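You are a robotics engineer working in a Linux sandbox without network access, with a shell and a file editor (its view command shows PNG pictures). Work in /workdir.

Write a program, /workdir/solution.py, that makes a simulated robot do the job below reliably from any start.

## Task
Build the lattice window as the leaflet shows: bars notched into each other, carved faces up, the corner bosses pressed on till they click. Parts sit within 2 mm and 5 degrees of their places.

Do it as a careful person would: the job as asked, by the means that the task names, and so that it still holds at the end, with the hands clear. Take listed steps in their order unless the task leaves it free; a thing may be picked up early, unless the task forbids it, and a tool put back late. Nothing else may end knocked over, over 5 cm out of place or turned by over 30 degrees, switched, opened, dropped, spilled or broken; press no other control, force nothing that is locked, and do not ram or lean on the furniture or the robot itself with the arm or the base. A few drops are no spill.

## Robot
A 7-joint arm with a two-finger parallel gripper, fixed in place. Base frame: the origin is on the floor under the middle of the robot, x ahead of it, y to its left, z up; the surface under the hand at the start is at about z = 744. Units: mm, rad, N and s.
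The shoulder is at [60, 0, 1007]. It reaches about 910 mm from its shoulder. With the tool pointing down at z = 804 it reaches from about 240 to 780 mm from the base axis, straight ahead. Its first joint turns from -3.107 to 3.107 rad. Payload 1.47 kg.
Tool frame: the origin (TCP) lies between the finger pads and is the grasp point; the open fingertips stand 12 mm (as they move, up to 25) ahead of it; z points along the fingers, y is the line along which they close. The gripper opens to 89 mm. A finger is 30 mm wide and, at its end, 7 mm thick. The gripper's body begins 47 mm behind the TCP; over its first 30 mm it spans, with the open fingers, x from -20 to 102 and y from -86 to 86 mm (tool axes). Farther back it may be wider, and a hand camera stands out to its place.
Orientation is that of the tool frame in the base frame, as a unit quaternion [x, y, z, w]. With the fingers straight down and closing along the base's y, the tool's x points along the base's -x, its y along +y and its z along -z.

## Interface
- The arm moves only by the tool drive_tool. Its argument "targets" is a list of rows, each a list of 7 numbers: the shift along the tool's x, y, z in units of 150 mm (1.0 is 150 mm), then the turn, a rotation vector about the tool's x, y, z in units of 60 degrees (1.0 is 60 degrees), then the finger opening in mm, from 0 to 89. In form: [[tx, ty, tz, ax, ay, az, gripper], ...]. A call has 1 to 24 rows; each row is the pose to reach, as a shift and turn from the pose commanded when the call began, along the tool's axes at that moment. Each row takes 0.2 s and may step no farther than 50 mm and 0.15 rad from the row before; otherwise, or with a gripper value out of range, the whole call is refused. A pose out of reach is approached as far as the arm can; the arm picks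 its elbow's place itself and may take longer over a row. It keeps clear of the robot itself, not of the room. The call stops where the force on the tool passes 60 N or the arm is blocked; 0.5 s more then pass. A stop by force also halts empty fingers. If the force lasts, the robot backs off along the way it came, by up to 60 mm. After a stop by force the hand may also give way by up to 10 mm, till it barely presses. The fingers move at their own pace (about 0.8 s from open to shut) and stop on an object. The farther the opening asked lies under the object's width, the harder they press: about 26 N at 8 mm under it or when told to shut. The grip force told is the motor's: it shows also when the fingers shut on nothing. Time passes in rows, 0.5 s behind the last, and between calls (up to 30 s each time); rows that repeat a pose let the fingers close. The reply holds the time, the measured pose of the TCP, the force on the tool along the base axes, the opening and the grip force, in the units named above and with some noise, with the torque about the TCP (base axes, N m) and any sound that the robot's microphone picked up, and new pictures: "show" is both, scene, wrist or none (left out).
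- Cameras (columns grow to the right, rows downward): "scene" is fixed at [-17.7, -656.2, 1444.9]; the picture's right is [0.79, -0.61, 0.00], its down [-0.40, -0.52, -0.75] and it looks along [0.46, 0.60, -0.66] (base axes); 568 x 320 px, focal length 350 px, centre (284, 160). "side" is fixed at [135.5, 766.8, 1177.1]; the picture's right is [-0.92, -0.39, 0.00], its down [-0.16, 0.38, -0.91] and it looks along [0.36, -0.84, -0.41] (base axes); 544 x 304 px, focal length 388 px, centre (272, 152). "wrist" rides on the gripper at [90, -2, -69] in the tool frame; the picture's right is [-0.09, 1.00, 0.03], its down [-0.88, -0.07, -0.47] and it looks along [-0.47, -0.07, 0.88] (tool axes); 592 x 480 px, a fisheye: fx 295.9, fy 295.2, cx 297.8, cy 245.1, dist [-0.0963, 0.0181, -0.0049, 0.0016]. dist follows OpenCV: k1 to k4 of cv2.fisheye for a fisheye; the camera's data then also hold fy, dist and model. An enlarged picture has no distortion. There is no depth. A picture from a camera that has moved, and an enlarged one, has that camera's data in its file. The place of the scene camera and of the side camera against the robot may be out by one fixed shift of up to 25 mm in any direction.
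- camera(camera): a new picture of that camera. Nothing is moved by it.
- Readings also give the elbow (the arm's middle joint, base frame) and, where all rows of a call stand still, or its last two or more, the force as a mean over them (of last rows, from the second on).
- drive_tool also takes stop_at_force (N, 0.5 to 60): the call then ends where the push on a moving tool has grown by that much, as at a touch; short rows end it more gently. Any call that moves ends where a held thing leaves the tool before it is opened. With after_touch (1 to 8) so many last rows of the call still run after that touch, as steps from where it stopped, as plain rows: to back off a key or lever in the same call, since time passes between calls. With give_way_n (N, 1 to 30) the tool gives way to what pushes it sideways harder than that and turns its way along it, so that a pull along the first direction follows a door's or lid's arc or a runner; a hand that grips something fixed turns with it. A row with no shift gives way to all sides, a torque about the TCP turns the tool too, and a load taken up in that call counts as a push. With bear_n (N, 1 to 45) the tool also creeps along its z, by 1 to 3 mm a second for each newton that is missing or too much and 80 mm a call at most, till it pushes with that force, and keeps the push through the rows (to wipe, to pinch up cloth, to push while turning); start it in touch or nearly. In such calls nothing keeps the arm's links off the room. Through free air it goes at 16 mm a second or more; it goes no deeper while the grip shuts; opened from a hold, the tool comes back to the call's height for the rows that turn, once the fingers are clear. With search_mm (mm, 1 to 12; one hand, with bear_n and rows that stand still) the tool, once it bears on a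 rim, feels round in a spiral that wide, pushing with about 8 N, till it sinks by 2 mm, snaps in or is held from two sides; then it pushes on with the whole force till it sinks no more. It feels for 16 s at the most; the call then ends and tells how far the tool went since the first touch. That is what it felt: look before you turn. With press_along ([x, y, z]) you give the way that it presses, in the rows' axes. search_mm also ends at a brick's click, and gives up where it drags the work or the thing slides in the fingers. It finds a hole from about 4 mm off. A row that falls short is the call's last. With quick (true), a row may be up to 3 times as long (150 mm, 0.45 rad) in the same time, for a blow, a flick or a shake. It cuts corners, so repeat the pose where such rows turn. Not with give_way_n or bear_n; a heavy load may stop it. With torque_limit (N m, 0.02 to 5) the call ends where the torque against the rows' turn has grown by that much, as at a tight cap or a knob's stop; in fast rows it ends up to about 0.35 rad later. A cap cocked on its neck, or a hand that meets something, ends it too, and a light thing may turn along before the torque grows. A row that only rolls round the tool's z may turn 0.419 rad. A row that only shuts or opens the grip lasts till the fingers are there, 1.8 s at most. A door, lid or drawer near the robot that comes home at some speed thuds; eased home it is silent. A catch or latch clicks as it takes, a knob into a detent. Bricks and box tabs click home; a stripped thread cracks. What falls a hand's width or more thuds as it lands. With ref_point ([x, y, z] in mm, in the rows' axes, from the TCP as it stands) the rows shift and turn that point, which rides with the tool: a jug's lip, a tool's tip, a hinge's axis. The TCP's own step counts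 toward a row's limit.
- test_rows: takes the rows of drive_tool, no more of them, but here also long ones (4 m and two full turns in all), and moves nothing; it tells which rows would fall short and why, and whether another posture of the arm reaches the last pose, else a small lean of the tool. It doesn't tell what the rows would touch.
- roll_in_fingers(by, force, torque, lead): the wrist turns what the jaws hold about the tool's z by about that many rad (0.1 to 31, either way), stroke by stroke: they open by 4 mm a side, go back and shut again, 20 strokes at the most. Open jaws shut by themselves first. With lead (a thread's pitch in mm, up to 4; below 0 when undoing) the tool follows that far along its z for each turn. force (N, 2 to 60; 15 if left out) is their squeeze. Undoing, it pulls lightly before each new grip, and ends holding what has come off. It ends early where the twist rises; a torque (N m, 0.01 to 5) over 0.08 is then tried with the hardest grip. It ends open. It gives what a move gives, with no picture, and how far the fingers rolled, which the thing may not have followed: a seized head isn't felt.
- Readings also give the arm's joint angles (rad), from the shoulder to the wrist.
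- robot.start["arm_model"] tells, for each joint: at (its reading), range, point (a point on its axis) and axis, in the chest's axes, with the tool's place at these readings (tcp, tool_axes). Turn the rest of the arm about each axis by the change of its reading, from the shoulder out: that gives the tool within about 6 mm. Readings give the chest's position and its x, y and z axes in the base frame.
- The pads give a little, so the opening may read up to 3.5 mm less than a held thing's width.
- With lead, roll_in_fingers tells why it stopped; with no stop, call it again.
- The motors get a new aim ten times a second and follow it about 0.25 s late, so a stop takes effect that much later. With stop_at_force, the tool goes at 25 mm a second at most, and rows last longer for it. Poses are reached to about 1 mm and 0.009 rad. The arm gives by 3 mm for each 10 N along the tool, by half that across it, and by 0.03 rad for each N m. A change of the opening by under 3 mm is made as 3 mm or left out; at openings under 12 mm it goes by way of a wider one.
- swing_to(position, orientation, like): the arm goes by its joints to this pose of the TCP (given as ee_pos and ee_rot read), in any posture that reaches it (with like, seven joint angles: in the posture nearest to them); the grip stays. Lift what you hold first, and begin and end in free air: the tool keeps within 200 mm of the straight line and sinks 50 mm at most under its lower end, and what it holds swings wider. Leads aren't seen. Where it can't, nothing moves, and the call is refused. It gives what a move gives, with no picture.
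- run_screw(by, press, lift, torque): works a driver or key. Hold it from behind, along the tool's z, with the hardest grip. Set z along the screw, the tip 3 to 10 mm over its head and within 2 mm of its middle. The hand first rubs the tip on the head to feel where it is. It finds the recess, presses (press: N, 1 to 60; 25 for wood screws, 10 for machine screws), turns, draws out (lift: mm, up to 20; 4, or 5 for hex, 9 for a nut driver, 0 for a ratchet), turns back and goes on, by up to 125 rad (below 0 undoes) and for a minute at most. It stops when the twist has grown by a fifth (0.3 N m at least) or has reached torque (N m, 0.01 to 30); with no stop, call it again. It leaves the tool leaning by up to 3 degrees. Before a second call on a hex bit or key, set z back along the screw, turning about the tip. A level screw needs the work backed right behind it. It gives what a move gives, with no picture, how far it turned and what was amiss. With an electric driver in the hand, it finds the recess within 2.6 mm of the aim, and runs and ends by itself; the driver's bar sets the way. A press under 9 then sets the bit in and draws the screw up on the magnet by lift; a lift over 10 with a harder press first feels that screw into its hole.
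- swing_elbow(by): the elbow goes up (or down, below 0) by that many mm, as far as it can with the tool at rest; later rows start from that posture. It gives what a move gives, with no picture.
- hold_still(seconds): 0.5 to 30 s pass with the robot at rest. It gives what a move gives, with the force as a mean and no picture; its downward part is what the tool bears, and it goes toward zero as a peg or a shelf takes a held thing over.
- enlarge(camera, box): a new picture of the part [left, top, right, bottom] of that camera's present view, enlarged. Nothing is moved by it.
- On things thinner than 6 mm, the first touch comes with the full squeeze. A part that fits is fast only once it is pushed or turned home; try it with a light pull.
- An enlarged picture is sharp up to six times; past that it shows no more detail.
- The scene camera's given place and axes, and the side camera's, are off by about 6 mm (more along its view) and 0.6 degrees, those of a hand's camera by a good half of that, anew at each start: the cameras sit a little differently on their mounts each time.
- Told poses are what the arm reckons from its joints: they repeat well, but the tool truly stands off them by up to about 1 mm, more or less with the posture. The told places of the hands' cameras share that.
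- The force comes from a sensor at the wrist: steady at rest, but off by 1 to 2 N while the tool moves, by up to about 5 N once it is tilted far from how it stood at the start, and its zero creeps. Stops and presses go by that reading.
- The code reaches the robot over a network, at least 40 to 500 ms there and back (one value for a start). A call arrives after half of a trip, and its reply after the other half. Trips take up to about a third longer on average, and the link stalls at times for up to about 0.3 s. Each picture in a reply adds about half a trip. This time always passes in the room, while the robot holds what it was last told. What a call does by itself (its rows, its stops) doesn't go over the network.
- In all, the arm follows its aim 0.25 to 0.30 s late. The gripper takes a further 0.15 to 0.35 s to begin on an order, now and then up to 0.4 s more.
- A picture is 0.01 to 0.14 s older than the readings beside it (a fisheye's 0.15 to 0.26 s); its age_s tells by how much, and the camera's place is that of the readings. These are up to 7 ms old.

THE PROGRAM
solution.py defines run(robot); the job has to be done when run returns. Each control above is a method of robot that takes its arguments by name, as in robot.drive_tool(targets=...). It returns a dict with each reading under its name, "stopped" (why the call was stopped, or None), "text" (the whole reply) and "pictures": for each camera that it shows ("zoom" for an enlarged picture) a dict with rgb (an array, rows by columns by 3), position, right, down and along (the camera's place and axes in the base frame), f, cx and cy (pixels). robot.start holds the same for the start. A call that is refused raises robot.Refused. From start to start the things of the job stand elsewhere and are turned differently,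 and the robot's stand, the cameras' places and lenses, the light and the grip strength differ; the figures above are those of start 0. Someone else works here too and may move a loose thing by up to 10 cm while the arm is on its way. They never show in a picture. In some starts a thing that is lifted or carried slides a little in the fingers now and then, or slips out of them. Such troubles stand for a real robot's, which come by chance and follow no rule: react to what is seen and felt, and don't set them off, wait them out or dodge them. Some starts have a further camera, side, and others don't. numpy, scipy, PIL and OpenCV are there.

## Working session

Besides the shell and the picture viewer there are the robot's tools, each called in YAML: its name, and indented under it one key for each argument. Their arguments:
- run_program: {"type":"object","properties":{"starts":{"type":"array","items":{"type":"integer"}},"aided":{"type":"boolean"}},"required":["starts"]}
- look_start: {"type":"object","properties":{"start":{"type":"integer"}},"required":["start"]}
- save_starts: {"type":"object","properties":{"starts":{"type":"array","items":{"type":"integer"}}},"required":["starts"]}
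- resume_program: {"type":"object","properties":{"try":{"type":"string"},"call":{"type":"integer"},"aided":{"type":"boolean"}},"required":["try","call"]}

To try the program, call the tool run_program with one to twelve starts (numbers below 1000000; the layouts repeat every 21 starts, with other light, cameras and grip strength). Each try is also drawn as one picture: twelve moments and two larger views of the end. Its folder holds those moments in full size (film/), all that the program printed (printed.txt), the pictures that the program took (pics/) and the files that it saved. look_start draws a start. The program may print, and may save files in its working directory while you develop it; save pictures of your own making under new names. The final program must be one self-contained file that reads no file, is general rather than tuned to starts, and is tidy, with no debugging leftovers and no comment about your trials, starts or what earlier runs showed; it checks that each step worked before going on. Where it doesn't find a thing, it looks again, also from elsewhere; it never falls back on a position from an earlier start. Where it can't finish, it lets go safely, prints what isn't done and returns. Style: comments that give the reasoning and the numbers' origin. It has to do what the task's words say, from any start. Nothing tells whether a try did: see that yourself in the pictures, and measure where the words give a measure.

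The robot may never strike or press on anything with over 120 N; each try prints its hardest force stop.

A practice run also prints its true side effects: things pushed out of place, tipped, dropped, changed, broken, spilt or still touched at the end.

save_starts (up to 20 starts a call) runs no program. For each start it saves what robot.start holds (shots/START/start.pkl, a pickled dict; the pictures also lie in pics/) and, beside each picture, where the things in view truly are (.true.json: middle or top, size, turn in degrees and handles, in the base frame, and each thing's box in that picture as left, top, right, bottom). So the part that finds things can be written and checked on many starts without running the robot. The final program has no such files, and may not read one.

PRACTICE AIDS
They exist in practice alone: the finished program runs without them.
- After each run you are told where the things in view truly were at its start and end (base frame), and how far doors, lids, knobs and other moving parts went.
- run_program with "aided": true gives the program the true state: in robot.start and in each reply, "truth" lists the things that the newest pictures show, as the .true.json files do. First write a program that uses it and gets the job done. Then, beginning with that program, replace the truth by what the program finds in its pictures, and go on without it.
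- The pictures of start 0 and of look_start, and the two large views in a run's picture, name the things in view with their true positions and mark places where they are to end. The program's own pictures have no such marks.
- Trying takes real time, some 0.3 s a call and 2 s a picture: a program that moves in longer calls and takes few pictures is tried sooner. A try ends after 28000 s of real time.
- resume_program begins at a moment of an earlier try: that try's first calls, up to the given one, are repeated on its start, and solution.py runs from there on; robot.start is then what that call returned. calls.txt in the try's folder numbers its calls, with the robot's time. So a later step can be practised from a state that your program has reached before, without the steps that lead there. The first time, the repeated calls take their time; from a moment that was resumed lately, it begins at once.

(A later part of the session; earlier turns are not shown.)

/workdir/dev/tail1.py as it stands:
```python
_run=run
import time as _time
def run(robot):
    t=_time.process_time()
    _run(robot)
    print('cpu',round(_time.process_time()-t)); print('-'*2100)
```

run_program:
  starts: [20,21,22,23,24,25]

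```text
start 20: the program ran to its end; ended at 1041 s after 833 calls; force stops 0; side effects: none; picture: runs/023_start20/film.png
truly, at the start (base frame, mm): dark lattice bar middle [432.0, 270.0, 745.0], turned 80.0 degrees; pale lattice bar middle [610.0, 216.0, 745.0], turned 70.0 degrees; dark lattice bar middle [733.0, 243.0, 745.0], turned 65.0 degrees; pale lattice bar middle [736.0, 60.0, 745.0], turned -92.0 degrees; dark lattice bar middle [488.0, 249.0, 745.0], turned -93.0 degrees; pale lattice bar middle [642.0, 199.0, 745.0], turned -114.0 degrees; dark lattice bar middle [688.0, 52.0, 745.0], turned -94.0 degrees; pale lattice bar middle [542.0, 258.0, 745.0], turned 92.0 degrees; side moulding middle [361.0, -386.0, 743.0], turned -89.0 degrees; cross moulding middle [692.0, -398.0, 743.0], turned -4.0 degrees; side moulding middle [439.0, -405.0, 743.0], turned 109.0 degrees; cross moulding middle [514.0, -372.0, 743.0], turned -83.0 degrees; peacock crest middle [763.0, -350.0, 744.0], turned -107.0 degrees; corner boss middle [603.0, -328.0, 745.0], turned 159.0 degrees; corner boss middle [442.0, -228.0, 745.0], turned 146.0 degrees; corner boss middle [700.0, -262.0, 745.0], turned 37.0 degrees
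truly, at the end (base frame, mm): dark lattice bar middle [470.0, -61.0, 752.0], turned -84.0 degrees; pale lattice bar middle [516.0, -70.0, 752.0], turned 6.0 degrees; dark lattice bar middle [529.0, -53.0, 752.0], turned -84.0 degrees; pale lattice bar middle [512.0, -41.0, 752.0], turned -174.0 degrees; dark lattice bar middle [499.0, -57.0, 752.0], turned 96.0 degrees; pale lattice bar middle [509.0, -11.0, 752.0], turned -174.0 degrees; dark lattice bar middle [559.0, -51.0, 752.0], turned 96.0 degrees; pale lattice bar middle [519.0, -100.0, 752.0], turned 6.0 degrees; side moulding middle [505.0, 27.0, 766.0], turned 6.0 degrees; cross moulding middle [596.0, -46.0, 766.0], turned -84.0 degrees; side moulding middle [523.0, -137.0, 766.0], turned -174.0 degrees; cross moulding middle [433.0, -65.0, 766.0], turned -84.0 degrees; peacock crest middle [636.0, -42.0, 767.0], turned -84.0 degrees; corner boss middle [587.0, 35.0, 779.0], turned 106.0 degrees; corner boss middle [441.0, -146.0, 779.0], turned -88.0 degrees; corner boss middle [605.0, -128.0, 779.0], turned 13.0 degrees
] 0.97
   #134
   frame [-0.12 -0.02 -0.37  0.06] 0.93
   #135
   home 2 0.17
   left 2.3 [-0.4  0.8  0.6]
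  load [ 0.09 -0.12 -0.    0.1   0.03  0.03] 1.0
   #136
   over 2.3
   frame [-0.01  0.14 -0.03  0.36] 0.92
   #137
   frame [ 0.28 -0.53 -0.    0.17] 0.94
   #138
  inspect [0.28 2.39] [0.24 0.12 2.39] 0.79
   #139
   touch 1.72
   heard snap [-2.9  1.5 16.9]
   pressed 0.32 [-2.6  0.9 17.2] [-0.2  0.1]
PICK boss [ 602.11 -328.58  744.82] att 0 seat along 0 pitch 0.00 roll 0.00 spare 12 bite 5.7 cost 0.46 twist 0.0 t 921.8
  confirm boss [ 602.11 -328.58  744.82] [ 0.42  0.46 -0.   -0.02] 0.97
   #140
  confirm boss [ 602.53 -328.12  744.82] [-0.02 -0.04 -0.    2.5 ] 0.98
   #141
  grip 20.5 20.4 [-0.4  0.4  0.4] [-0.01 -0.19 -0.17 -1.92  0.59  0.86]
  load [ 0.45 -0.24  0.   -0.04 -0.06  0.02] 0.9
   #142
   elbow [ 0.71  0.49 -0.7 ] [ 0.57  0.44 -0.54] [213.0, 87.0, 1246.8] [214.1, 67.1, 1251.9] [-0.19 -0.12 -0.5 ] None
  load [ 0.    0.   -0.   -0.03 -0.06  0.02] 1.0
   #143
   frame [0.12 1.17 0.09 1.83] 0.92
   #144
   home 1 0.33
   left 2.2 [-0.3  0.4  0.8]
  load [ 0.04  0.01  0.   -0.06 -0.08  0.01] 0.93
   #145
   over 2.3
   frame [-0.36 -0.22  0.06 -2.02] 0.92
   #146
   frame [ 0.09 -0.    0.11 -0.53] 0.92
   #147
  inspect [0.29 2.38] [-0.27 -0.05  2.38] 0.91
   #148
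   touch 1.66
   heard snap [-1.9 -1.2 16.9]
   pressed 0.36 [-1.9 -1.7 16.5] [ 0.2 -0.9]
PICK boss [ 611.15 -445.76  744.82] att 0 seat along 0 pitch 0.00 roll 0.00 spare 12 bite 5.7 cost 0.46 twist 0.2 t 974.5
  confirm boss [ 611.15 -445.76  744.82] [ 0.4   0.48 -0.   -0.02] 0.81
   #149
  confirm boss [ 611.55 -445.28  744.82] [-0.25  0.16 -0.    0.77] 0.95
   #150
  grip 20.5 20.4 [0.2 0.3 0.4] [-0.67 -0.56  0.03 -0.51 -1.89 -0.87]
  load [ 0.31 -0.16 -0.01 -0.03 -0.05 -0.  ] 0.93
   #151
   elbow [ 0.66 -0.09 -0.62] [ 0.66 -0.09 -0.62] [90.8, -15.0, 1303.1] [90.8, -14.0, 1302.9] [-0.17 -0.32 -0.2 ] None
  load [-0.01  0.05 -0.   -0.01 -0.04  0.  ] 1.0
   #152
   frame [-0.04  0.06 -0.04  0.11] 0.95
   #153
   home 6 0.28
   left 4.8 [-0.2  0.4  0.1]
   left 1.7 [-0.5  0.2  0.9]
  load [ 0.06 -0.06 -0.   -0.01 -0.04 -0.01] 0.96
   #154
   over 1.7
   frame [-0.05 -0.09  0.1   0.1 ] 0.94
   #155
   frame [ 0.18  0.21  0.06 -0.19] 0.91
   #156
  inspect [0.36 2.29] [-0.15  0.33  2.29] 0.9
   #157
   touch 1.52
   heard snap [-3.3 -0.6 18.4]
   pressed 0.02 [-3.4 -1.  18. ] [0.2 0. ]
The lattice window is built.
cpu 194
.
.
.
.
.
.
.
.
.
.
.
.
.
.
.
.
.
.
.
.
.
.
.
.
.

start 21: the program ran to its end; ended at 1020 s after 767 calls; force stops 0; side effects: none; picture: runs/023_start21/film.png
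truly, at the start (base frame, mm): dark lattice bar middle [369.0, 274.0, 752.0], turned -107.0 degrees; pale lattice bar middle [432.0, 257.0, 752.0], turned 87.0 degrees; dark lattice bar middle [556.0, 108.0, 752.0], turned 8.0 degrees; pale lattice bar middle [507.0, 264.0, 752.0], turned -88.0 degrees; dark lattice bar middle [551.0, 304.0, 752.0], turned 88.0 degrees; pale lattice bar middle [474.0, 234.0, 752.0], turned -86.0 degrees; dark lattice bar middle [745.0, 235.0, 752.0], turned -43.0 degrees; pale lattice bar middle [661.0, 227.0, 752.0], turned -73.0 degrees; side moulding middle [331.0, -368.0, 750.0], turned 84.0 degrees; cross moulding middle [388.0, -378.0, 750.0], turned -103.0 degrees; side moulding middle [464.0, -334.0, 750.0], turned -101.0 degrees; cross moulding middle [504.0, -371.0, 750.0], turned -99.0 degrees; peacock crest middle [566.0, -452.0, 751.0], turned -179.0 degrees; corner boss middle [524.0, -507.0, 752.0], turned 175.0 degrees; corner boss middle [687.0, -31.0, 752.0], turned 81.0 degrees; corner boss middle [612.0, -312.0, 752.0], turned -23.0 degrees
truly, at the end (base frame, mm): dark lattice bar middle [424.0, -62.0, 760.0], turned 87.0 degrees; pale lattice bar middle [472.0, -49.0, 760.0], turned -3.0 degrees; dark lattice bar middle [456.0, -64.0, 760.0], turned -93.0 degrees; pale lattice bar middle [471.0, -80.0, 760.0], turned 176.0 degrees; dark lattice bar middle [519.0, -68.0, 760.0], turned 87.0 degrees; pale lattice bar middle [474.0, -18.0, 760.0], turned -3.0 degrees; dark lattice bar middle [487.0, -65.0, 760.0], turned -93.0 degrees; pale lattice bar middle [469.0, -112.0, 760.0], turned 177.0 degrees; side moulding middle [476.0, 22.0, 774.0], turned 176.0 degrees; cross moulding middle [385.0, -60.0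, 774.0], turned -94.0 degrees; side moulding middle [466.0, -151.0, 774.0], turned -3.0 degrees; cross moulding middle [557.0, -69.0, 774.0], turned -93.0 degrees; peacock crest middle [601.0, -72.0, 775.0], turned -93.0 degrees; corner boss middle [390.0, 27.0, 788.0], turned 140.0 degrees; corner boss middle [563.0, 16.0, 788.0], turned 47.0 degrees; corner boss middle [552.0, -156.0, 788.0], turned 95.0 degrees
-311.76  751.27] [-0.13  0.03 -0.   -0.51] 0.87
   #130
  grip 21.2 21.4 [-0.6 -0.2  0.2] [-0.16 -0.64  0.15  4.86  2.86 -0.07]
  load [-0.06  0.07 -0.    0.01 -0.    0.  ] 0.86
   #131
  load [-0.04  0.06 -0.    0.01  0.02  0.  ] 0.93
   #132
   frame [-0.38 -0.38 -0.05 -0.21] 0.97
   #133
   home 4 0.35
   left 2.3 [-0.4 -0.5  0.5]
  load [ 0.03 -0.02  0.    0.02  0.04 -0.  ] 0.81
   #134
   over 2.3
   frame [0.23 0.07 0.04 0.52] 0.94
   #135
   frame [-0.29  0.07  0.15  0.21] 0.93
   #136
  inspect [0.43 2.4 ] [-0.35  0.26  2.4 ] 0.86
   #137
   touch 1.23
   heard snap [-2.1  0.  10.9]
   pressed 0.13 [-2.4  0.7 12.7] [ 0.3 -0.2]
PICK boss [ 653.34 -398.99  751.27] att 0 seat along -5 pitch 0.00 roll 0.00 spare 12 bite 6.0 cost 0.57 twist 0.1 t 908.4
  confirm boss [ 653.34 -398.99  751.27] [ 0.45  1.06 -0.    0.07] 0.83
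   #138
  confirm boss [ 653.79 -397.93  751.27] [ 0.23  0.08 -0.   -0.11] 0.82
   #139
  grip 20.8 21.4 [-0.4 -0.4  0.2] [-0.29 -0.12  0.05 -0.02  0.03 -1.66]
  load [ 0.02  0.04 -0.    0.   -0.05  0.  ] 0.97
   #140
  load [-0.01  0.   -0.   -0.01 -0.    0.  ] 0.79
   #141
   frame [-0.15 -0.03  0.17  0.41] 0.95
   #142
   home 0 0.25
   left 2.4 [-0.8 -0.5  0.8]
  load [ 0.06 -0.02 -0.   -0.02 -0.03  0.  ] 0.86
   #143
   over 2.4
   frame [ 0.17  0.07 -0.28 -0.31] 0.9
   #144
   frame [ 0.11  0.01  0.2  -0.82] 0.88
   #145
  inspect [0.46 2.52] [-0.11  0.45  2.52] 0.94
   #146
   touch 1.54
   heard snap [-3.2  1.4 10.3]
   pressed 0.24 [-3.4  0.3 15.3] [ 0.1 -0.2]
PICK boss [ 522.61 -508.11  751.27] att 0 seat along 0 pitch 0.00 roll 0.00 spare 12 bite 6.0 cost 0.47 twist -0.2 t 957.6
  confirm boss [ 522.61 -508.11  751.27] [ 0.65  1.24 -0.    0.02] 0.92
   #147
  confirm boss [ 523.26 -506.87  751.27] [ 0.07 -0.27 -0.    6.  ] 0.98
   #148
  grip 21.2 21.4 [ 0.  -0.3  0. ] [-0.2  -0.54  0.25 -2.77 -0.69 -4.06]
  load [-0.18  0.38  0.   -0.01 -0.06  0.01] 0.97
   #149
  load [ 0.01 -0.   -0.   -0.02 -0.02  0.  ] 0.96
   #150
   frame [0.13 0.28 0.15 0.52] 0.96
   #151
   home 0 0.28
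   left 5.9 [-0.3 -0.2 -0.1]
   left 2.0 [-0.7 -0.1  0.6]
  load [ 0.02 -0.02 -0.   -0.   -0.03  0.  ] 0.92
   #152
   over 2.0
   frame [ 0.17 -0.25 -0.1  -0.09] 0.94
   #153
   frame [-0.16  0.11  0.02  0.21] 0.96
   #154
  inspect [0.45 2.82] [0.2  0.39 2.82] 0.78
   #155
   heard snap [-0.4 -0.1  0.3]
   touch 1.16
   pressed 0.16 [-3.6 -1.2 15.7] [ 0.3 -0.2]
The lattice window is built.
cpu 168
.
.
.
.
.
.
.
.
.
.
.
.
.
.
.
.
.
.
.
.
.
.
.
.
.

start 22: the program ran to its end; ended at 1407 s after 848 calls; force stops 0; side effects: none; picture: runs/023_start22/film.png
truly, at the start (base frame, mm): dark lattice bar middle [448.0, 237.0, 751.0], turned -97.0 degrees; pale lattice bar middle [483.0, 196.0, 751.0], turned -108.0 degrees; dark lattice bar middle [554.0, 226.0, 751.0], turned -103.0 degrees; pale lattice bar middle [585.0, 200.0, 751.0], turned -105.0 degrees; dark lattice bar middle [633.0, 195.0, 751.0], turned -100.0 degrees; pale lattice bar middle [333.0, -353.0, 751.0], turned 79.0 degrees; dark lattice bar middle [807.0, 155.0, 751.0], turned -107.0 degrees; pale lattice bar middle [486.0, -377.0, 751.0], turned -92.0 degrees; side moulding middle [303.0, -312.0, 749.0], turned -100.0 degrees; cross moulding middle [675.0, 191.0, 749.0], turned 83.0 degrees; side moulding middle [696.0, 1.0, 749.0], turned -107.0 degrees; cross moulding middle [396.0, -403.0, 749.0], turned -101.0 degrees; peacock crest middle [584.0, -496.0, 750.0], turned 1.0 degrees; corner boss middle [703.0, -421.0, 750.0], turned 153.0 degrees; corner boss middle [440.0, -286.0, 750.0], turned 132.0 degrees; corner boss middle [592.0, -324.0, 750.0], turned -123.0 degrees
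truly, at the end (base frame, mm): dark lattice bar middle [457.0, -63.0, 758.0], turned -100.0 degrees; pale lattice bar middle [511.0, -25.0, 758.0], turned 170.0 degrees; dark lattice bar middle [487.0, -68.0, 758.0], turned -100.0 degrees; pale lattice bar middle [506.0, -56.0, 758.0], turned 170.0 degrees; dark lattice bar middle [549.0, -79.0, 758.0], turned -100.0 degrees; pale lattice bar middle [500.0, -86.0, 758.0], turned 170.0 degrees; dark lattice bar middle [518.0, -74.0, 758.0], turned -100.0 degrees; pale lattice bar middle [495.0, -117.0, 758.0], turned -10.0 degrees; side moulding middle [488.0, -155.0, 772.0], turned -10.0 degrees; cross moulding middle [588.0, -85.0, 772.0], turned 80.0 degrees; side moulding middle [518.0, 14.0, 772.0], turned 170.0 degrees; cross moulding middle [419.0, -56.0, 772.0], turned -100.0 degrees; peacock crest middle [630.0, -93.0, 773.0], turned -100.0 degrees; corner boss middle [433.0, 29.0, 786.0], turned 112.0 degrees; corner boss middle [403.0, -141.0, 786.0], turned -118.0 degrees; corner boss middle [602.0, -1.0, 786.0], turned -163.0 degrees
heard snap [-4.4  1.  31. ]
   pressed -0.36 [-4.6  1.  30.8] [-0.3 -0.2]
PICK boss [ 592.66 -323.57  750.52] att 0 seat along 0 pitch 0.00 roll 0.00 spare 12 bite 6.0 cost 0.49 twist -0.5 t 1205.7
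  confirm boss [ 592.66 -323.57  750.52] [-0.2  -0.29 -0.   -0.06] 0.88
   #140
  confirm boss [ 592.46 -323.86  750.52] [-0.06  0.1  -0.   -2.09] 0.98
   #141
  grip 21.2 21.3 [0.2 0.  0.4] [-0.05 -0.03 -0.07  0.01 -0.01 -0.4 ]
  load [ 0.24  0.5  -0.   -0.02  0.02  0.02] 1.0
   #142
  load [-0.01 -0.   -0.   -0.   -0.02  0.02] 0.94
   #143
   frame [ 0.47  0.15 -0.06  1.37] 0.93
   #144
   home 5 0.45
   left 1.9 [0.4 0.2 0.4]
  load [ 0.04 -0.06  0.    0.01  0.03  0.03] 1.0
   #145
   over 1.9
   frame [-0.17  0.01 -0.26 -1.03] 0.91
   #146
   frame [ 0.12 -0.13  0.07  0.08] 0.92
   #147
  inspect [0.62 2.6 ] [0.62 0.03 2.59] 0.92
   #148
   touch 1.5
   heard snap [-4.8  1.7 27.7]
   pressed 0.0 [-4.7  1.7 27.6] [0.  0.5]
PICK boss [ 703.   -420.26  750.52] att 0 bench along 10 pitch -0.90 roll 0.00 spare 12 bite 4.1 cost 2.23 twist 1.1 t 1283.6
  confirm boss [ 703.   -420.26  750.52] [ 0.39 -0.45 -0.   -6.29] 0.98
   #149
  confirm boss [ 703.39 -420.71  750.52] [-0.1  -0.07  0.    0.06] 0.89
   #150
  grip 21.2 21.3 [-0.1  0.4 -0.4] [-0.22  0.27  0.41 -3.05  2.53 -1.  ]
  load [-0.77  0.19  1.33 -0.02 -0.08 -0.  ] 0.89
   #151
   crowd [0.38 0.38 0.  ] 8
  load [-0.02 -0.02 -0.4   0.02  0.03 -0.  ] 0.93
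   #152
  put [ 580.  -360.   743.2] [ 0.43 -0.37 -0.65  1.58 -2.03  3.15] [-1.29  0.87  0.55  1.7   0.8   0.7  -2.09]
PICK boss [ 580.   -360.    750.52] att 0 seat along 0 pitch 0.00 roll 0.00 spare 12 bite 6.0 cost 0.49 twist -0.4 t 1331.7
  confirm boss [ 580.   -360.    750.52] [ 0.6  -0.08 -0.    0.02] 0.94
   #153
  confirm boss [ 580.6  -360.08  750.52] [-0.09 -0.04 -0.   -0.2 ] 1.0
   #154
  grip 21.2 21.3 [0.  0.  0.2] [ 0.01  0.13  0.13  1.73 -0.97 -0.15]
  load [ 0.17  0.6   0.   -0.05 -0.    0.  ] 0.98
   #155
  load [ 0.04  0.02  0.    0.01  0.01 -0.01] 0.95
   #156
   frame [-0.05  0.37 -0.08 -0.31] 0.96
   #157
   home 1 0.33
   left 2.2 [-0.3  0.1  0.3]
  load [ 0.05 -0.09 -0.   -0.    0.   -0.01] 0.96
   #158
   over 2.2
   frame [ 0.06 -0.05  0.15  0.34] 0.95
   #159
   frame [ 0.06 -0.26  0.    0.5 ] 0.94
   #160
  inspect [0.33 2.37] [0.28 0.17 2.37] 0.9
   #161
   touch 1.62
   heard snap [-2.2  0.7 24.8]
   pressed 0.02 [-2.5  0.7 24.8] [0.1 0.2]
The lattice window is built.
cpu 193
.
.
.
.
.
.
.
.
.
.
.
.
.
.
.
.
.
.
.
.
.
.
.
.
.

start 23: the program ran to its end; ended at 1290 s after 816 calls; force stops 0; side effects: none; picture: runs/023_start23/film.png
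truly, at the start (base frame, mm): dark lattice bar middle [332.0, 272.0, 739.0], turned -89.0 degrees; pale lattice bar middle [290.0, 153.0, 739.0], turned -87.0 degrees; dark lattice bar middle [744.0, 339.0, 739.0], turned 71.0 degrees; pale lattice bar middle [421.0, 321.0, 739.0], turned -98.0 degrees; dark lattice bar middle [465.0, 270.0, 739.0], turned -95.0 degrees; pale lattice bar middle [575.0, 343.0, 739.0], turned -86.0 degrees; dark lattice bar middle [630.0, 289.0, 739.0], turned 88.0 degrees; pale lattice bar middle [373.0, 251.0, 739.0], turned -82.0 degrees; side moulding middle [420.0, -280.0, 737.0], turned 91.0 degrees; cross moulding middle [500.0, -266.0, 737.0], turned 98.0 degrees; side moulding middle [587.0, -285.0, 737.0], turned 87.0 degrees; cross moulding middle [359.0, -302.0, 737.0], turned 99.0 degrees; peacock crest middle [656.0, -374.0, 738.0], turned -66.0 degrees; corner boss middle [648.0, 149.0, 739.0], turned -71.0 degrees; corner boss middle [657.0, -89.0, 739.0], turned -54.0 degrees; corner boss middle [629.0, -306.0, 739.0], turned -33.0 degrees
truly, at the end (base frame, mm): dark lattice bar middle [406.0, 1.0, 748.0], turned 95.0 degrees; pale lattice bar middle [452.0, 57.0, 748.0], turned -175.0 degrees; dark lattice bar middle [440.0, 4.0, 748.0], turned -85.0 degrees; pale lattice bar middle [461.0, -46.0, 748.0], turned -175.0 degrees; dark lattice bar middle [474.0, 7.0, 748.0], turned 95.0 degrees; pale lattice bar middle [459.0, -11.0, 748.0], turned -175.0 degrees; dark lattice bar middle [508.0, 10.0, 748.0], turned -85.0 degrees; pale lattice bar middle [455.0, 23.0, 748.0], turned -174.0 degrees; side moulding middle [466.0, -89.0, 763.0], turned -175.0 degrees; cross moulding middle [551.0, 14.0, 763.0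], turned 95.0 degrees; side moulding middle [448.0, 99.0, 763.0], turned -175.0 degrees; cross moulding middle [364.0, -4.0, 763.0], turned 95.0 degrees; peacock crest middle [597.0, 18.0, 764.0], turned -85.0 degrees; corner boss middle [542.0, 108.0, 778.0], turned 144.0 degrees; corner boss middle [560.0, -80.0, 778.0], turned 71.0 degrees; corner boss middle [354.0, 91.0, 778.0], turned -87.0 degrees
3] 0.94
   #144
  confirm boss [648.14 149.17 738.34] [-0.34 -0.09 -0.   -4.91] 0.91
   #145
  grip 23.6 23.4 [ 0.6 -1.  -0.3] [-0.19 -0.36  0.34  0.69  2.76 -1.81]
  load [ 0.31  0.33  0.   -0.02  0.   -0.  ] 0.95
   #146
  load [-0.06 -0.07  0.   -0.04  0.02 -0.  ] 0.97
   #147
   frame [ 0.26 -0.19 -0.1   0.83] 0.93
   #148
   home 0 0.23
   heard snap [ 1.  -0.4 -2. ]
   left 0.8 [ 1.  -0.4 -2. ]
  load [ 0.05  0.02  0.   -0.05 -0.01  0.01] 0.97
   #149
   over 0.8
   frame [ 0.12 -0.16  0.08  0.53] 0.9
   #150
   frame [-0.01 -0.12  0.13 -0.41] 0.91
   #151
  inspect [0.13 1.99] [0.12 0.05 1.99] 0.9
   #152
   touch 0.44
   pressed 0.34 [-5.5 -1.5 14.8] [0. 0.]
PICK boss [ 674.6  -123.79  738.34] att 0 seat along 0 pitch 0.00 roll 0.00 spare 12 bite 6.5 cost 0.50 twist -0.3 t 1172.4
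  confirm boss [ 674.6  -123.79  738.34] [0.09 0.69 0.   0.11] 0.81
   #153
  confirm boss [ 674.69 -123.11  738.34] [-0.28 -0.33 -0.   -8.09] 0.95
   #154
  grip 23.6 23.4 [ 0.3 -0.7 -0.2] [ 0.75 -0.49 -0.46  1.88 -0.52  0.57]
  load [-0.06 -0.11  0.   -0.01  0.01 -0.01] 0.98
   #155
  load [-0.02  0.11  0.    0.08  0.01 -0.  ] 0.92
   #156
   frame [-0.44  0.    0.06  0.66] 0.97
   #157
   home 0 0.17
   heard snap [-0.5 -1.  -1.7]
   left 0.7 [-0.5 -1.  -1.7]
  load [ 0.04 -0.06  0.    0.04  0.06 -0.  ] 0.94
   #158
   over 0.7
   frame [-0.16 -0.11 -0.17 -1.76] 0.94
   #159
   frame [-0.14  0.01  0.18 -0.79] 0.94
   #160
  inspect [0.13 1.89] [-0.13  0.02  1.89] 0.87
   #161
   touch 0.56
   pressed 0.46 [-3.4  0.6 12.1] [0.  0.1]
PICK boss [ 628.51 -305.14  738.34] att 0 seat along 0 pitch 0.00 roll 0.00 spare 12 bite 6.5 cost 0.47 twist -0.0 t 1226.0
  confirm boss [ 628.51 -305.14  738.34] [ 0.04 -0.29  0.    0.09] 0.89
   #162
  confirm boss [ 628.55 -305.44  738.34] [-0.46  0.11 -0.   -4.95] 0.91
   #163
  grip 23.6 23.4 [ 0.5 -0.9 -0.2] [ 0.04 -0.75  0.44 -1.96  0.52 -0.15]
  load [ 0.27 -0.28 -0.    0.01  0.05 -0.  ] 0.94
   #164
  load [-0.05  0.04  0.    0.06  0.05 -0.  ] 0.92
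   #165
   frame [ 0.78 -0.3  -0.2  -0.05] 0.92
   #166
   home 2 0.17
   heard snap [ 1.7 -0.5 -3.3]
   left 1.0 [ 1.7 -0.5 -3.3]
  load [ 0.06 -0.04  0.    0.04  0.04  0.  ] 0.92
   #167
   over 1.0
   frame [-0.07  0.02 -0.07  1.29] 0.94
   #168
   frame [-0.09 -0.11  0.13  0.95] 0.95
   #169
  inspect [0.13 1.95] [0.11 0.07 1.95] 0.89
   #170
   touch 0.7
   pressed 0.6 [-4.5 -0.1 12.8] [0.2 0. ]
The lattice window is built.
cpu 202
.
.
.
.
.
.
.
.
.
.
.
.
.
.
.
.
.
.
.
.
.
.
.
.
.

start 24: the program ran to its end; ended at 1406 s after 848 calls; force stops 0; side effects: none; picture: runs/023_start24/film.png
truly, at the start (base frame, mm): dark lattice bar middle [697.0, 154.0, 742.0], turned 79.0 degrees; pale lattice bar middle [400.0, 260.0, 742.0], turned 93.0 degrees; dark lattice bar middle [360.0, -44.0, 742.0], turned 96.0 degrees; pale lattice bar middle [524.0, 234.0, 742.0], turned -89.0 degrees; dark lattice bar middle [631.0, 220.0, 742.0], turned -94.0 degrees; pale lattice bar middle [742.0, 153.0, 742.0], turned 73.0 degrees; dark lattice bar middle [553.0, 192.0, 742.0], turned -89.0 degrees; pale lattice bar middle [485.0, 310.0, 742.0], turned 78.0 degrees; side moulding middle [391.0, -407.0, 740.0], turned 72.0 degrees; cross moulding middle [458.0, -362.0, 740.0], turned -100.0 degrees; side moulding middle [505.0, -371.0, 740.0], turned -94.0 degrees; cross moulding middle [687.0, -424.0, 740.0], turned -159.0 degrees; peacock crest middle [704.0, -351.0, 741.0], turned -9.0 degrees; corner boss middle [728.0, 6.0, 742.0], turned 167.0 degrees; corner boss middle [623.0, -402.0, 742.0], turned -95.0 degrees; corner boss middle [683.0, -257.0, 742.0], turned 130.0 degrees
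truly, at the end (base frame, mm): dark lattice bar middle [532.0, -47.0, 750.0], turned -85.0 degrees; pale lattice bar middle [518.0, -63.0, 750.0], turned 5.0 degrees; dark lattice bar middle [472.0, -52.0, 750.0], turned 95.0 degrees; pale lattice bar middle [513.0, -3.0, 750.0], turned -175.0 degrees; dark lattice bar middle [502.0, -49.0, 750.0], turned 95.0 degrees; pale lattice bar middle [516.0, -33.0, 750.0], turned 5.0 degrees; dark lattice bar middle [562.0, -44.0, 750.0], turned 95.0 degrees; pale lattice bar middle [520.0, -93.0, 750.0], turned 5.0 degrees; side moulding middle [510.0, 34.0, 763.0], turned -175.0 degrees; cross moulding middle [434.0, -55.0, 763.0], turned -86.0 degrees; side moulding middle [523.0, -131.0, 763.0], turned 5.0 degrees; cross moulding middle [599.0, -42.0, 763.0], turned 94.0 degrees; peacock crest middle [640.0, -38.0, 764.0], turned -86.0 degrees; corner boss middle [592.0, 41.0, 776.0], turned -158.0 degrees; corner boss middle [428.0, 28.0, 776.0], turned -151.0 degrees; corner boss middle [606.0, -124.0, 776.0], turned -105.0 degrees
    0.04] 0.83
   #150
  confirm boss [ 395.3  -283.16  741.93] [ 0.07  0.3  -0.    6.66] 0.89
   #151
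  grip 19.9 20.4 [0.3 0.3 2.1] [-0.19 -0.19 -0.16 -1.97  0.55 -1.27]
  load [ 0.82 -0.46  0.   -0.03 -0.05  0.01] 1.0
   #152
  load [-0.03  0.02 -0.   -0.04 -0.07  0.02] 1.0
   #153
   frame [ 0.29  0.12  0.09 -0.49] 0.9
   #154
   home 0 0.21
   left 2.3 [0.6 0.4 2.7]
  load [ 0.05 -0.04 -0.   -0.04 -0.06  0.02] 0.97
   #155
   over 2.3
   frame [-0.   -0.11  0.02  0.65] 0.89
   #156
   frame [ 0.22 -0.11  0.09 -0.42] 0.93
   #157
  inspect [0.49 2.15] [0.43 0.24 2.15] 0.92
   #158
   touch 1.66
   heard snap [-1.4  0.2  8.4]
   pressed 0.46 [-5.   3.2 15.4] [0.  0.1]
PICK boss [ 682.53 -257.12  741.93] att 0 seat along 0 pitch 0.00 roll 0.00 spare 12 bite 5.7 cost 0.50 twist -0.1 t 1274.5
  confirm boss [ 682.53 -257.12  741.93] [ 0.74 -0.04  0.   -0.02] 0.97
   #159
  confirm boss [ 683.27 -257.16  741.93] [-0.13  0.19  0.    8.  ] 0.89
   #160
  grip 19.9 20.4 [0.7 0.5 2.1] [-0.37 -0.57  0.34 -3.93  1.02 -1.19]
  load [ 0.56 -0.33  0.   -0.03 -0.05  0.01] 0.99
   #161
  load [-0.01  0.05 -0.   -0.02 -0.06  0.02] 0.98
   #162
   frame [ 0.15  0.4  -0.17  0.38] 0.92
   #163
   home 1 0.24
   left 2.4 [0.9 0.8 2.3]
  load [ 0.04 -0.06  0.   -0.06 -0.07  0.01] 0.98
   #164
   over 2.4
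   frame [ 0.25 -0.18 -0.08 -0.07] 0.9
   #165
   frame [-0.14  0.06  0.16 -0.26] 0.92
   #166
  inspect [0.46 2.28] [ 0.44 -0.06  2.28] 0.92
   #167
   touch 1.56
   heard snap [-1.   0.9  8.1]
   pressed 0.46 [-3.8  1.8 12.8] [0.2 0.2]
PICK boss [ 622.24 -401.98  741.93] att 0 seat along 0 pitch 0.00 roll 0.00 spare 12 bite 5.7 cost 0.46 twist 0.1 t 1337.6
  confirm boss [ 622.24 -401.98  741.93] [ 0.57  0.38 -0.    0.06] 0.89
   #168
  confirm boss [ 622.81 -401.6   741.93] [ 0.08 -0.04 -0.    4.97] 1.0
   #169
  grip 20.4 20.4 [0.4 0.3 2.1] [ 0.35 -0.6  -0.16 -0.01 -0.01 -2.89]
  load [ 0.53 -0.31 -0.   -0.03 -0.05  0.  ] 0.98
   #170
  load [-0.01  0.01 -0.   -0.04 -0.07  0.01] 0.98
   #171
   frame [-0.21 -0.08  0.01 -0.15] 0.92
   #172
   home 1 0.26
   heard snap [ 0.1 -0.2  0.7]
   left 0.9 [ 0.1 -0.2  0.7]
  load [ 0.01 -0.04 -0.   -0.04 -0.04  0.  ] 0.97
   #173
   over 0.9
   frame [-0.09  0.15  0.05 -0.07] 0.91
   #174
   frame [ 0.24 -0.33  0.06  0.01] 0.96
   #175
  inspect [0.14 0.99] [-0.13  0.02  0.99] 0.86
   #176
   touch 0.53
   pressed 0.33 [-4.6 -1.2 13.9] [0. 0.]
The lattice window is built.
cpu 227
.
.
.
.
.
.
.
.
.
.
.
.
.
.
.
.
.
.
.
.
.
.
.
.
.

start 25: the program ran to its end; ended at 1096 s after 806 calls; force stops 0; side effects: none; picture: runs/023_start25/film.png
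truly, at the start (base frame, mm): dark lattice bar middle [349.0, 167.0, 740.0], turned -102.0 degrees; pale lattice bar middle [653.0, 162.0, 740.0], turned -109.0 degrees; dark lattice bar middle [607.0, 119.0, 740.0], turned -105.0 degrees; pale lattice bar middle [429.0, -495.0, 740.0], turned 86.0 degrees; dark lattice bar middle [556.0, 187.0, 740.0], turned -103.0 degrees; pale lattice bar middle [454.0, 132.0, 740.0], turned -100.0 degrees; dark lattice bar middle [414.0, 171.0, 740.0], turned -102.0 degrees; pale lattice bar middle [259.0, -418.0, 740.0], turned 81.0 degrees; side moulding middle [226.0, -357.0, 737.0], turned -99.0 degrees; cross moulding middle [819.0, 138.0, 737.0], turned 59.0 degrees; side moulding middle [361.0, -408.0, 737.0], turned -95.0 degrees; cross moulding middle [508.0, 132.0, 737.0], turned -100.0 degrees; peacock crest middle [521.0, -358.0, 738.0], turned 156.0 degrees; corner boss middle [661.0, -247.0, 739.0], turned 68.0 degrees; corner boss middle [618.0, -203.0, 739.0], turned -35.0 degrees; corner boss middle [673.0, -35.0, 739.0], turned 92.0 degrees
truly, at the end (base frame, mm): dark lattice bar middle [406.0, -118.0, 748.0], turned -103.0 degrees; pale lattice bar middle [427.0, -105.0, 748.0], turned 167.0 degrees; dark lattice bar middle [473.0, -133.0, 748.0], turned 77.0 degrees; pale lattice bar middle [419.0, -138.0, 748.0], turned 167.0 degrees; dark lattice bar middle [440.0, -125.0, 748.0], turned -103.0 degrees; pale lattice bar middle [434.0, -71.0, 748.0], turned -13.0 degrees; dark lattice bar middle [373.0, -109.0, 748.0], turned 77.0 degrees; pale lattice bar middle [412.0, -171.0, 748.0], turned 167.0 degrees; side moulding middle [444.0, -30.0, 763.0], turned -13.0 degrees; cross moulding middle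 [331.0, -100.0, 763.0], turned -103.0 degrees; side moulding middle [401.0, -213.0, 763.0], turned -13.0 degrees; cross moulding middle [514.0, -143.0, 763.0], turned 77.0 degrees; peacock crest middle [559.0, -154.0, 764.0], turned -103.0 degrees; corner boss middle [310.0, -191.0, 778.0], turned -65.0 degrees; corner boss middle [493.0, -234.0, 778.0], turned 72.0 degrees; corner boss middle [536.0, -51.0, 778.0], turned 49.0 degrees
   #131
  confirm boss [671.34 -35.29 738.68] [-0.05 -0.49 -0.    2.6 ] 0.91
   #132
  grip 23.1 23.2 [ 0.2 -0.5  0.4] [-0.15 -0.11 -0.38 -1.06 -1.71 -1.76]
  load [-0.02  0.19 -0.   -0.03 -0.   -0.01] 0.93
   #133
  load [ 0.01  0.02 -0.   -0.01 -0.03  0.  ] 0.91
   #134
   frame [-0.12 -1.22 -0.5   1.37] 0.82
   #135
   home 0 0.1
   left 2.5 [ 0.2 -0.4  0.8]
  load [ 0.02 -0.05 -0.   -0.04 -0.02 -0.  ] 0.88
   #136
   over 2.5
   frame [ 0.06 -0.02  0.19 -0.28] 0.84
   #137
   frame [-0.16 -0.2   0.06  0.04] 0.82
   #138
  inspect [0.15 2.2 ] [-0.11  0.11  2.2 ] 0.92
   #139
   touch 1.93
   heard snap [-0.6  0.1  8.9]
   pressed 0.63 [-3.5  0.2 13.1] [-0.3  0. ]
PICK boss [ 659.66 -246.82  738.68] att 0 seat along 5 pitch 0.00 roll 0.00 spare 12 bite 6.5 cost 0.63 twist -2.2 t 980.7
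  confirm boss [ 659.66 -246.82  738.68] [ 0.58 -0.33  0.    0.08] 0.81
   #140
  confirm boss [ 660.24 -247.15  738.68] [ -0.24  -0.18  -0.   -12.35] 0.8
   #141
  grip 23.1 23.2 [-0.1 -0.5  0.5] [-0.41  0.21  0.02 -3.34 -2.93 -2.82]
  load [ 0.55  0.12  0.   -0.02  0.04 -0.  ] 0.95
   #142
  load [ 0.06 -0.01 -0.   -0.02  0.04  0.  ] 0.98
   #143
   frame [0.44 0.34 0.23 0.03] 0.84
   #144
   home 0 0.16
   left 1.9 [ 0.  -0.4  0.9]
  load [-0.07 -0.02 -0.    0.01 -0.01 -0.01] 0.95
   #145
   over 1.9
   frame [ 0.03  0.02 -0.21  0.1 ] 0.87
   #146
   frame [-0.21  0.33  0.06  0.21] 0.95
   #147
  inspect [0.41 2.4 ] [0.1  0.39 2.4 ] 0.75
   #148
   touch 1.74
   heard snap [-2.7  0.4  9.1]
   pressed 0.34 [-3.5  1.4 12.2] [0. 0.]
PICK boss [ 494.49 -560.92  738.68] att 0 seat along 0 pitch 0.00 roll 0.00 spare 12 bite 6.5 cost 0.47 twist -0.1 t 1032.5
  confirm boss [ 494.49 -560.92  738.68] [ 0.12 -0.47  0.    0.08] 0.97
   #149
  confirm boss [ 494.61 -561.39  738.68] [-0.01 -0.27 -0.   -7.05] 0.96
   #150
  grip 23.1 23.2 [ 0.2 -0.6  0.5] [ 0.39 -0.    0.42  2.99  5.2   2.98]
  load [ 0.23 -0.21  0.   -0.04 -0.01 -0.  ] 0.86
   #151
  load [-0.01  0.06 -0.   -0.03 -0.04  0.01] 0.91
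   #152
   frame [ 0.4  -1.12 -0.13 -1.27] 0.88
   #153
   home 6 0.42
   left 2.3 [ 0.2 -0.4  1.2]
  load [ 0.01 -0.07 -0.   -0.03 -0.01  0.  ] 0.91
   #154
   over 2.3
   frame [ 0.02 -0.21 -0.05 -0.28] 0.87
   #155
   frame [-0.23  0.04  0.03  0.2 ] 0.92
   #156
  inspect [0.34 2.22] [-0.22  0.25  2.22] 0.77
   #157
   touch 1.9
   heard snap [-2.6 -0.8 10.8]
   pressed 0.6 [-3.5 -1.2 12.1] [0.3 0. ]
The lattice window is built.
cpu 193
.
.
.
.
.
.
.
.
.
.
.
.
.
.
.
.
.
.
.
.
.
.
.
.
.
```

```bash
cd /workdir && sed -i "s/print('.\\\\n'\*25)/print('-'*2100)/" dev/tail1.py && tail -1 dev/tail1.py; ls runs/023_start20; python3 dev/dig.py 23 | cut -c1-200 | head -90
```

```text
    print('cpu',round(_time.process_time()-t)); print('-'*2100)
calls.txt
film
film.png
pics
printed.txt
rec.pkl
solution.py
== 023_start20
calibrated [513 -56.58 737] -1.46 0.9352 | touch 0.26 [-0.3 0.1 -0.1] | leaflet [47.91 244 -0.26] 449 0.86 | missing [] 17
crest [762 -350 744] bench along -10 pitch -0.90 roll 0.06 spare 5 bite 4.9 cost 7.84 twist 0.1 t 588 :: crowd [4.78 4.78 0.] 12 | put [620 -240 737]-0.29
crest [620 -240 744] seat bite 10 cost 0.01 twist 0.0 t 620 :: confirm crest [620 -240 744] [0.95 -0.37 -0. 3.4] 0.58 #77
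boss [611 -445 744] seat bite 5.7 cost 0.46 twist 0.2 t 974 :: The lattice window is built. | cpu 194
== 023_start21
calibrated [469 -65.72 743] -1.631 0.983 | touch 0.24 [0.1 0.2 -0.5] | leaflet [71.54 266 0.03] 449 0.98 | missing [] 17
cross moulding [503 -371 749] seat along -47 bite 9.3 cost 0.69 twist -1.1 t 708 :: load [-0.16 0.01 1.81 -0.08 32.34 -0.19] 0.96 #105 | over 6.9 | over 7.0 | left -0.5 [-2. -1.9 5.]
boss [686 -31 751] seat bite 6.0 cost 0.67 twist -1.0 t 807 :: inspect [0.41 2.76] [0.3 0.27 2.76] 0.82 #128
boss [522 -508 751] seat bite 6.0 cost 0.47 twist -0.2 t 957 :: inspect [0.45 2.82] [0.2 0.39 2.82] 0.78 #155 | The lattice window is built. | cpu 168
== 023_start22
calibrated [503 -73.45 742] -1.743 0.9759 | touch 0.43 [0.2 0.1 0.1] | leaflet [48.23 220 -0.07] 433 0.85 | missing [] 17
dark bar [806 154 751] bench pitch -0.40 roll -0.06 bite 9.2 cost 0.64 twist 1.1 t 470 :: put [520 160 743]0.05
crest [584 -495 750] seat along 5 bite 8.0 cost 0.48 twist 2.4 t 767 :: confirm crest [584 -495 750] [-0.46 0.25 -0. -2.61] 0.62 #77 | inspect [0.66 0.45] [0.51 0.23 -0.3] 0.61 #85
cross moulding [396 -403 749] seat bite 9.3 cost 0.59 twist 2.2 t 981 :: left 3.1 [-0.7 0.4 2.5] | left 0.2 [-1.4 1.3 4.9]
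boss [666 -140 750] seat along 5 bite 6.0 cost 0.62 twist 2.3 t 1048 :: load [-0.12 -0.68 -0. 0. -0.01 -0.01] 0.49 #124 | SHORT [-1.73 6.34 -20.39 -22.84 -0.93 0.43] [-0.37 0.42 0.05 1.94 -0.03 0.76 -
boss [440 -286 750] seat bite 6.0 cost 0.47 twist 0.1 t 1131 :: frame [-0.85 -2.69 -0.09 -3.94] 0.93 #135
boss [703 -420 750] bench along 10 pitch -0.90 bite 4.1 cost 2.23 twist 1.1 t 1283 :: put [580 -360 743]-0.65
boss [580 -360 750] seat bite 6.0 cost 0.49 twist -0.4 t 1331 :: The lattice window is built. | cpu 193
== 023_start23
calibrated [457 5.16 730] -1.477 1.0718 | touch -0.13 [0.3 0. 0.3] | leaflet [30.13 269 0.07] 433 0.98 | missing [] 17
dark bar [629 288 738] seat bite 13 cost 0.53 twist 1.1 t 393 :: confirm dark bar [629 288 738] [34.45 -0.22 0. -1.42] 0.67 #19 | dark bar: it is no longer where it lay | confirm dark bar [630 323 738
dark bar [742 339 738] bench pitch -0.30 bite 12 cost 0.40 twist 0.8 t 479 :: put [520 280 730]-1.36
pale bar [429 383 738] seat bite 6.4 cost 0.54 twist 0.6 t 713 :: confirm pale bar [429 383 738] [-63.23 -0.18 0.01 1.35] 0.99 #76 | pale bar: it is no longer where it lay
crest [656 -374 737] seat bite 11 cost 0.05 twist 1.0 t 788 :: confirm crest [656 -374 737] [-0.09 0.11 -0. -9.6] 0.62 #90
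side moulding [586 -284 736] seat bite 10 cost 0.69 twist -1.1 t 889 :: frame [-0.48 -0.3 0.05 -1.6] 0.57 #114
cross moulding [358 -302 736] seat bite 10 cost 0.50 twist -0.6 t 997 :: left 3.9 [1.1 -1.2 0.] | left 0.1 [-0.8 0. 3.9]
boss [628 -305 738] seat bite 6.5 cost 0.47 twist -0.0 t 1226 :: The lattice window is built. | cpu 202
== 023_start24
calibrated [517 -47.88 734] -1.487 0.9373 | touch -0.01 [0.3 0.3 0.3] | leaflet [35.75 246 -0.11] 407 0.91 | missing [] 17
crest [702 -350 741] bench pitch -0.10 bite 9.5 cost 0.12 twist 0.3 t 734 :: put [620 -320 734]-0.0
cross moulding [686 -423 740] bench along -7 pitch -0.30 bite 7.8 cost 0.47 twist 1.0 t 969 :: put [560 -340 734]0.7
cross moulding [560 -340 740] seat along -45 bite 8.9 cost 0.68 twist 1.1 t 1011 :: cross moulding: stopped in row 6: the held thing left the tool; the commanded pose is now the measured one | second 
boss [622 -401 741] seat bite 5.7 cost 0.46 twist 0.1 t 1337 :: The lattice window is built. | cpu 227
== 023_start25
calibrated [421 -121 731] -1.804 1.0641 | touch -1.07 [0.2 -0.1 0.4] | leaflet [12.19 302 0.08] 391 0.92 | missing [] 17
cross moulding [506 131 737] seat along -51 bite 10 cost 0.71 twist 1.2 t 732 :: left 6.3 [1.2 -0.5 1.] | left 6.4 [0.4 -0.3 2.5] | over 6.5
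cross moulding [817 136 737] bench pitch -0.40 bite 8.3 cost 0.44 twist 0.9 t 795 :: put [700 140 730]0.68
boss [616 -202 738] seat bite 6.5 cost 0.48 twist -0.2 t 874 :: frame [-0.19 1.78 -0.04 -1.16] 0.94 #126
boss [494 -560 738] seat bite 6.5 cost 0.47 twist -0.1 t 1032 :: The lattice window is built. | cpu 193
```

```bash
cd /workdir && grep -h -B7 -A8 "SHORT" runs/023_start*/printed.txt | cut -c1-200; grep -A12 "PICK dark bar .629" runs/023_start23/printed.txt | cut -c1-160 | grep -v "#" | head -12;  grep -B3 "PICK pale bar .429" runs/023_start23/printed.txt | cut -c1-160;  grep "pale bar .42[0-9]" runs/023_start23/printed.txt | cut -c1-160 | head -5; grep "spot.*\[6[23][0-9].* 2[89]\|spot.*\[6[23][0-9].* 3[0-9][0-9]" runs/023_start23/printed.txt | cut -c1-160 | head -5
```

```text
   frame [0.06 0.08 0.07 1.31] 0.87
   #128
   frame [-0.04  0.01  0.19 -0.72] 0.83
   #129
  inspect [0.39 2.41] [-0.38  0.06  2.41] 0.9
   #130
   touch 1.51
   SHORT [ -1.73   6.34 -20.39 -22.84  -0.93   0.43] [-0.37  0.42  0.05  1.94 -0.03  0.76 -1.7 ] [-5.2  1.  30.4]
   heard snap [-4.7  0.8 32.8]
   pressed 0.11 [-4.9  0.6 32.8] [-0.8  0. ]
   SHORT [ 1.53 -5.37 20.89 22.74  0.91  0.43] [-0.37  0.41  0.06  1.92 -0.03  0.83 -1.7 ] [0.5 0.  0.1]
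PICK boss [ 440.18 -286.07  750.52] att 0 seat along 0 pitch 0.00 roll 0.00 spare 12 bite 6.0 cost 0.47 twist 0.1 t 1131.5
  confirm boss [ 440.18 -286.07  750.52] [ 0.09  0.2  -0.   -0.02] 0.81
   #131
  confirm boss [ 440.27 -285.87  750.52] [-0.23  0.05 -0.    1.85] 0.98
   #132
  grip 20.8 21.3 [0.4 0.1 0.4] [ 0.43  0.43 -0.27  2.45  1.42  2.14]
  load [-0.04  0.6   0.   -0.05  0.02  0.02] 0.98
   #133
PICK dark bar [629.25 288.97 738.88] att 0 seat along 0 pitch 0.00 roll 0.00 spare 12 bite 13.9 cost 0.53 twist 1.1 t 393.7
  confirm dark bar [629.25 288.97 738.88] [34.45 -0.22  0.   -1.42] 0.67
dark bar: it is no longer where it lay
   frame [-0.02  0.29  0.42  0.76] 0.85
   frame [-0.02  0.29  0.42  0.76] 0.85
  confirm boss [647.89 150.07 738.34] [-0.25  0.27  0.    4.81] 0.76
  confirm pale bar [574.92 342.73 738.88] [ 0.53  0.3  -0.   -0.52] 0.95
  confirm dark bar [630.4  323.41 738.88] [-33.93   0.14  -0.     1.2 ] 0.7
--
PICK dark bar [629.3  289.49 738.88] att 0 seat along 0 pitch 0.00 roll 0.00 spare 12 bite 13.9 cost 0.59 twist 1.1 t 422.5
  confirm dark bar [629.3  289.49 738.88] [-0.31 -0.32 -0.   -3.04] 0.7
  confirm dark bar [629.61 289.16 738.87] [-0.04  0.04 -0.   -0.16] 0.68
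   #74
  inspect [0.42 0.39] [ 0.34 -0.11  0.18] 1.0
   #75
PICK pale bar [429.13 383.64 738.89] att 0 seat along 0 pitch 0.00 roll 0.00 spare 12 bite 6.4 cost 0.54 twist 0.6 t 713.5
  spot pale bar [413.86 217.89] 0.49 -> pale bar [429.13 383.64 738.89] [0.27 0.69]
  spot pale bar [403.66 224.69] 0.47 -> pale bar [428.97 383.73 738.88] [0.27 0.87]
  spot pale bar [428.37 315.99] 0.5 -> pale bar [420.36 321.11 738.88] [0.44 0.98]
  spot pale bar [436.87 312.59] 0.44 -> pale bar [425.16 303.84 738.88] [0.19 0.23]
  spot pale bar [429.7  323.97] 0.44 -> pale bar [420.76 320.94 738.88] [0.58 0.96]
  spot boss [630.3  320.57] 0.4 -> boss [633.11 319.08 738.34] [0.18]
  spot boss [630.3  286.57] 0.36 -> boss [634.25 284.13 738.34] [0.24]
  spot dark bar [629.26 289.29] 0.59 -> dark bar [629.25 288.97 738.88] [0.73 0.14]
```

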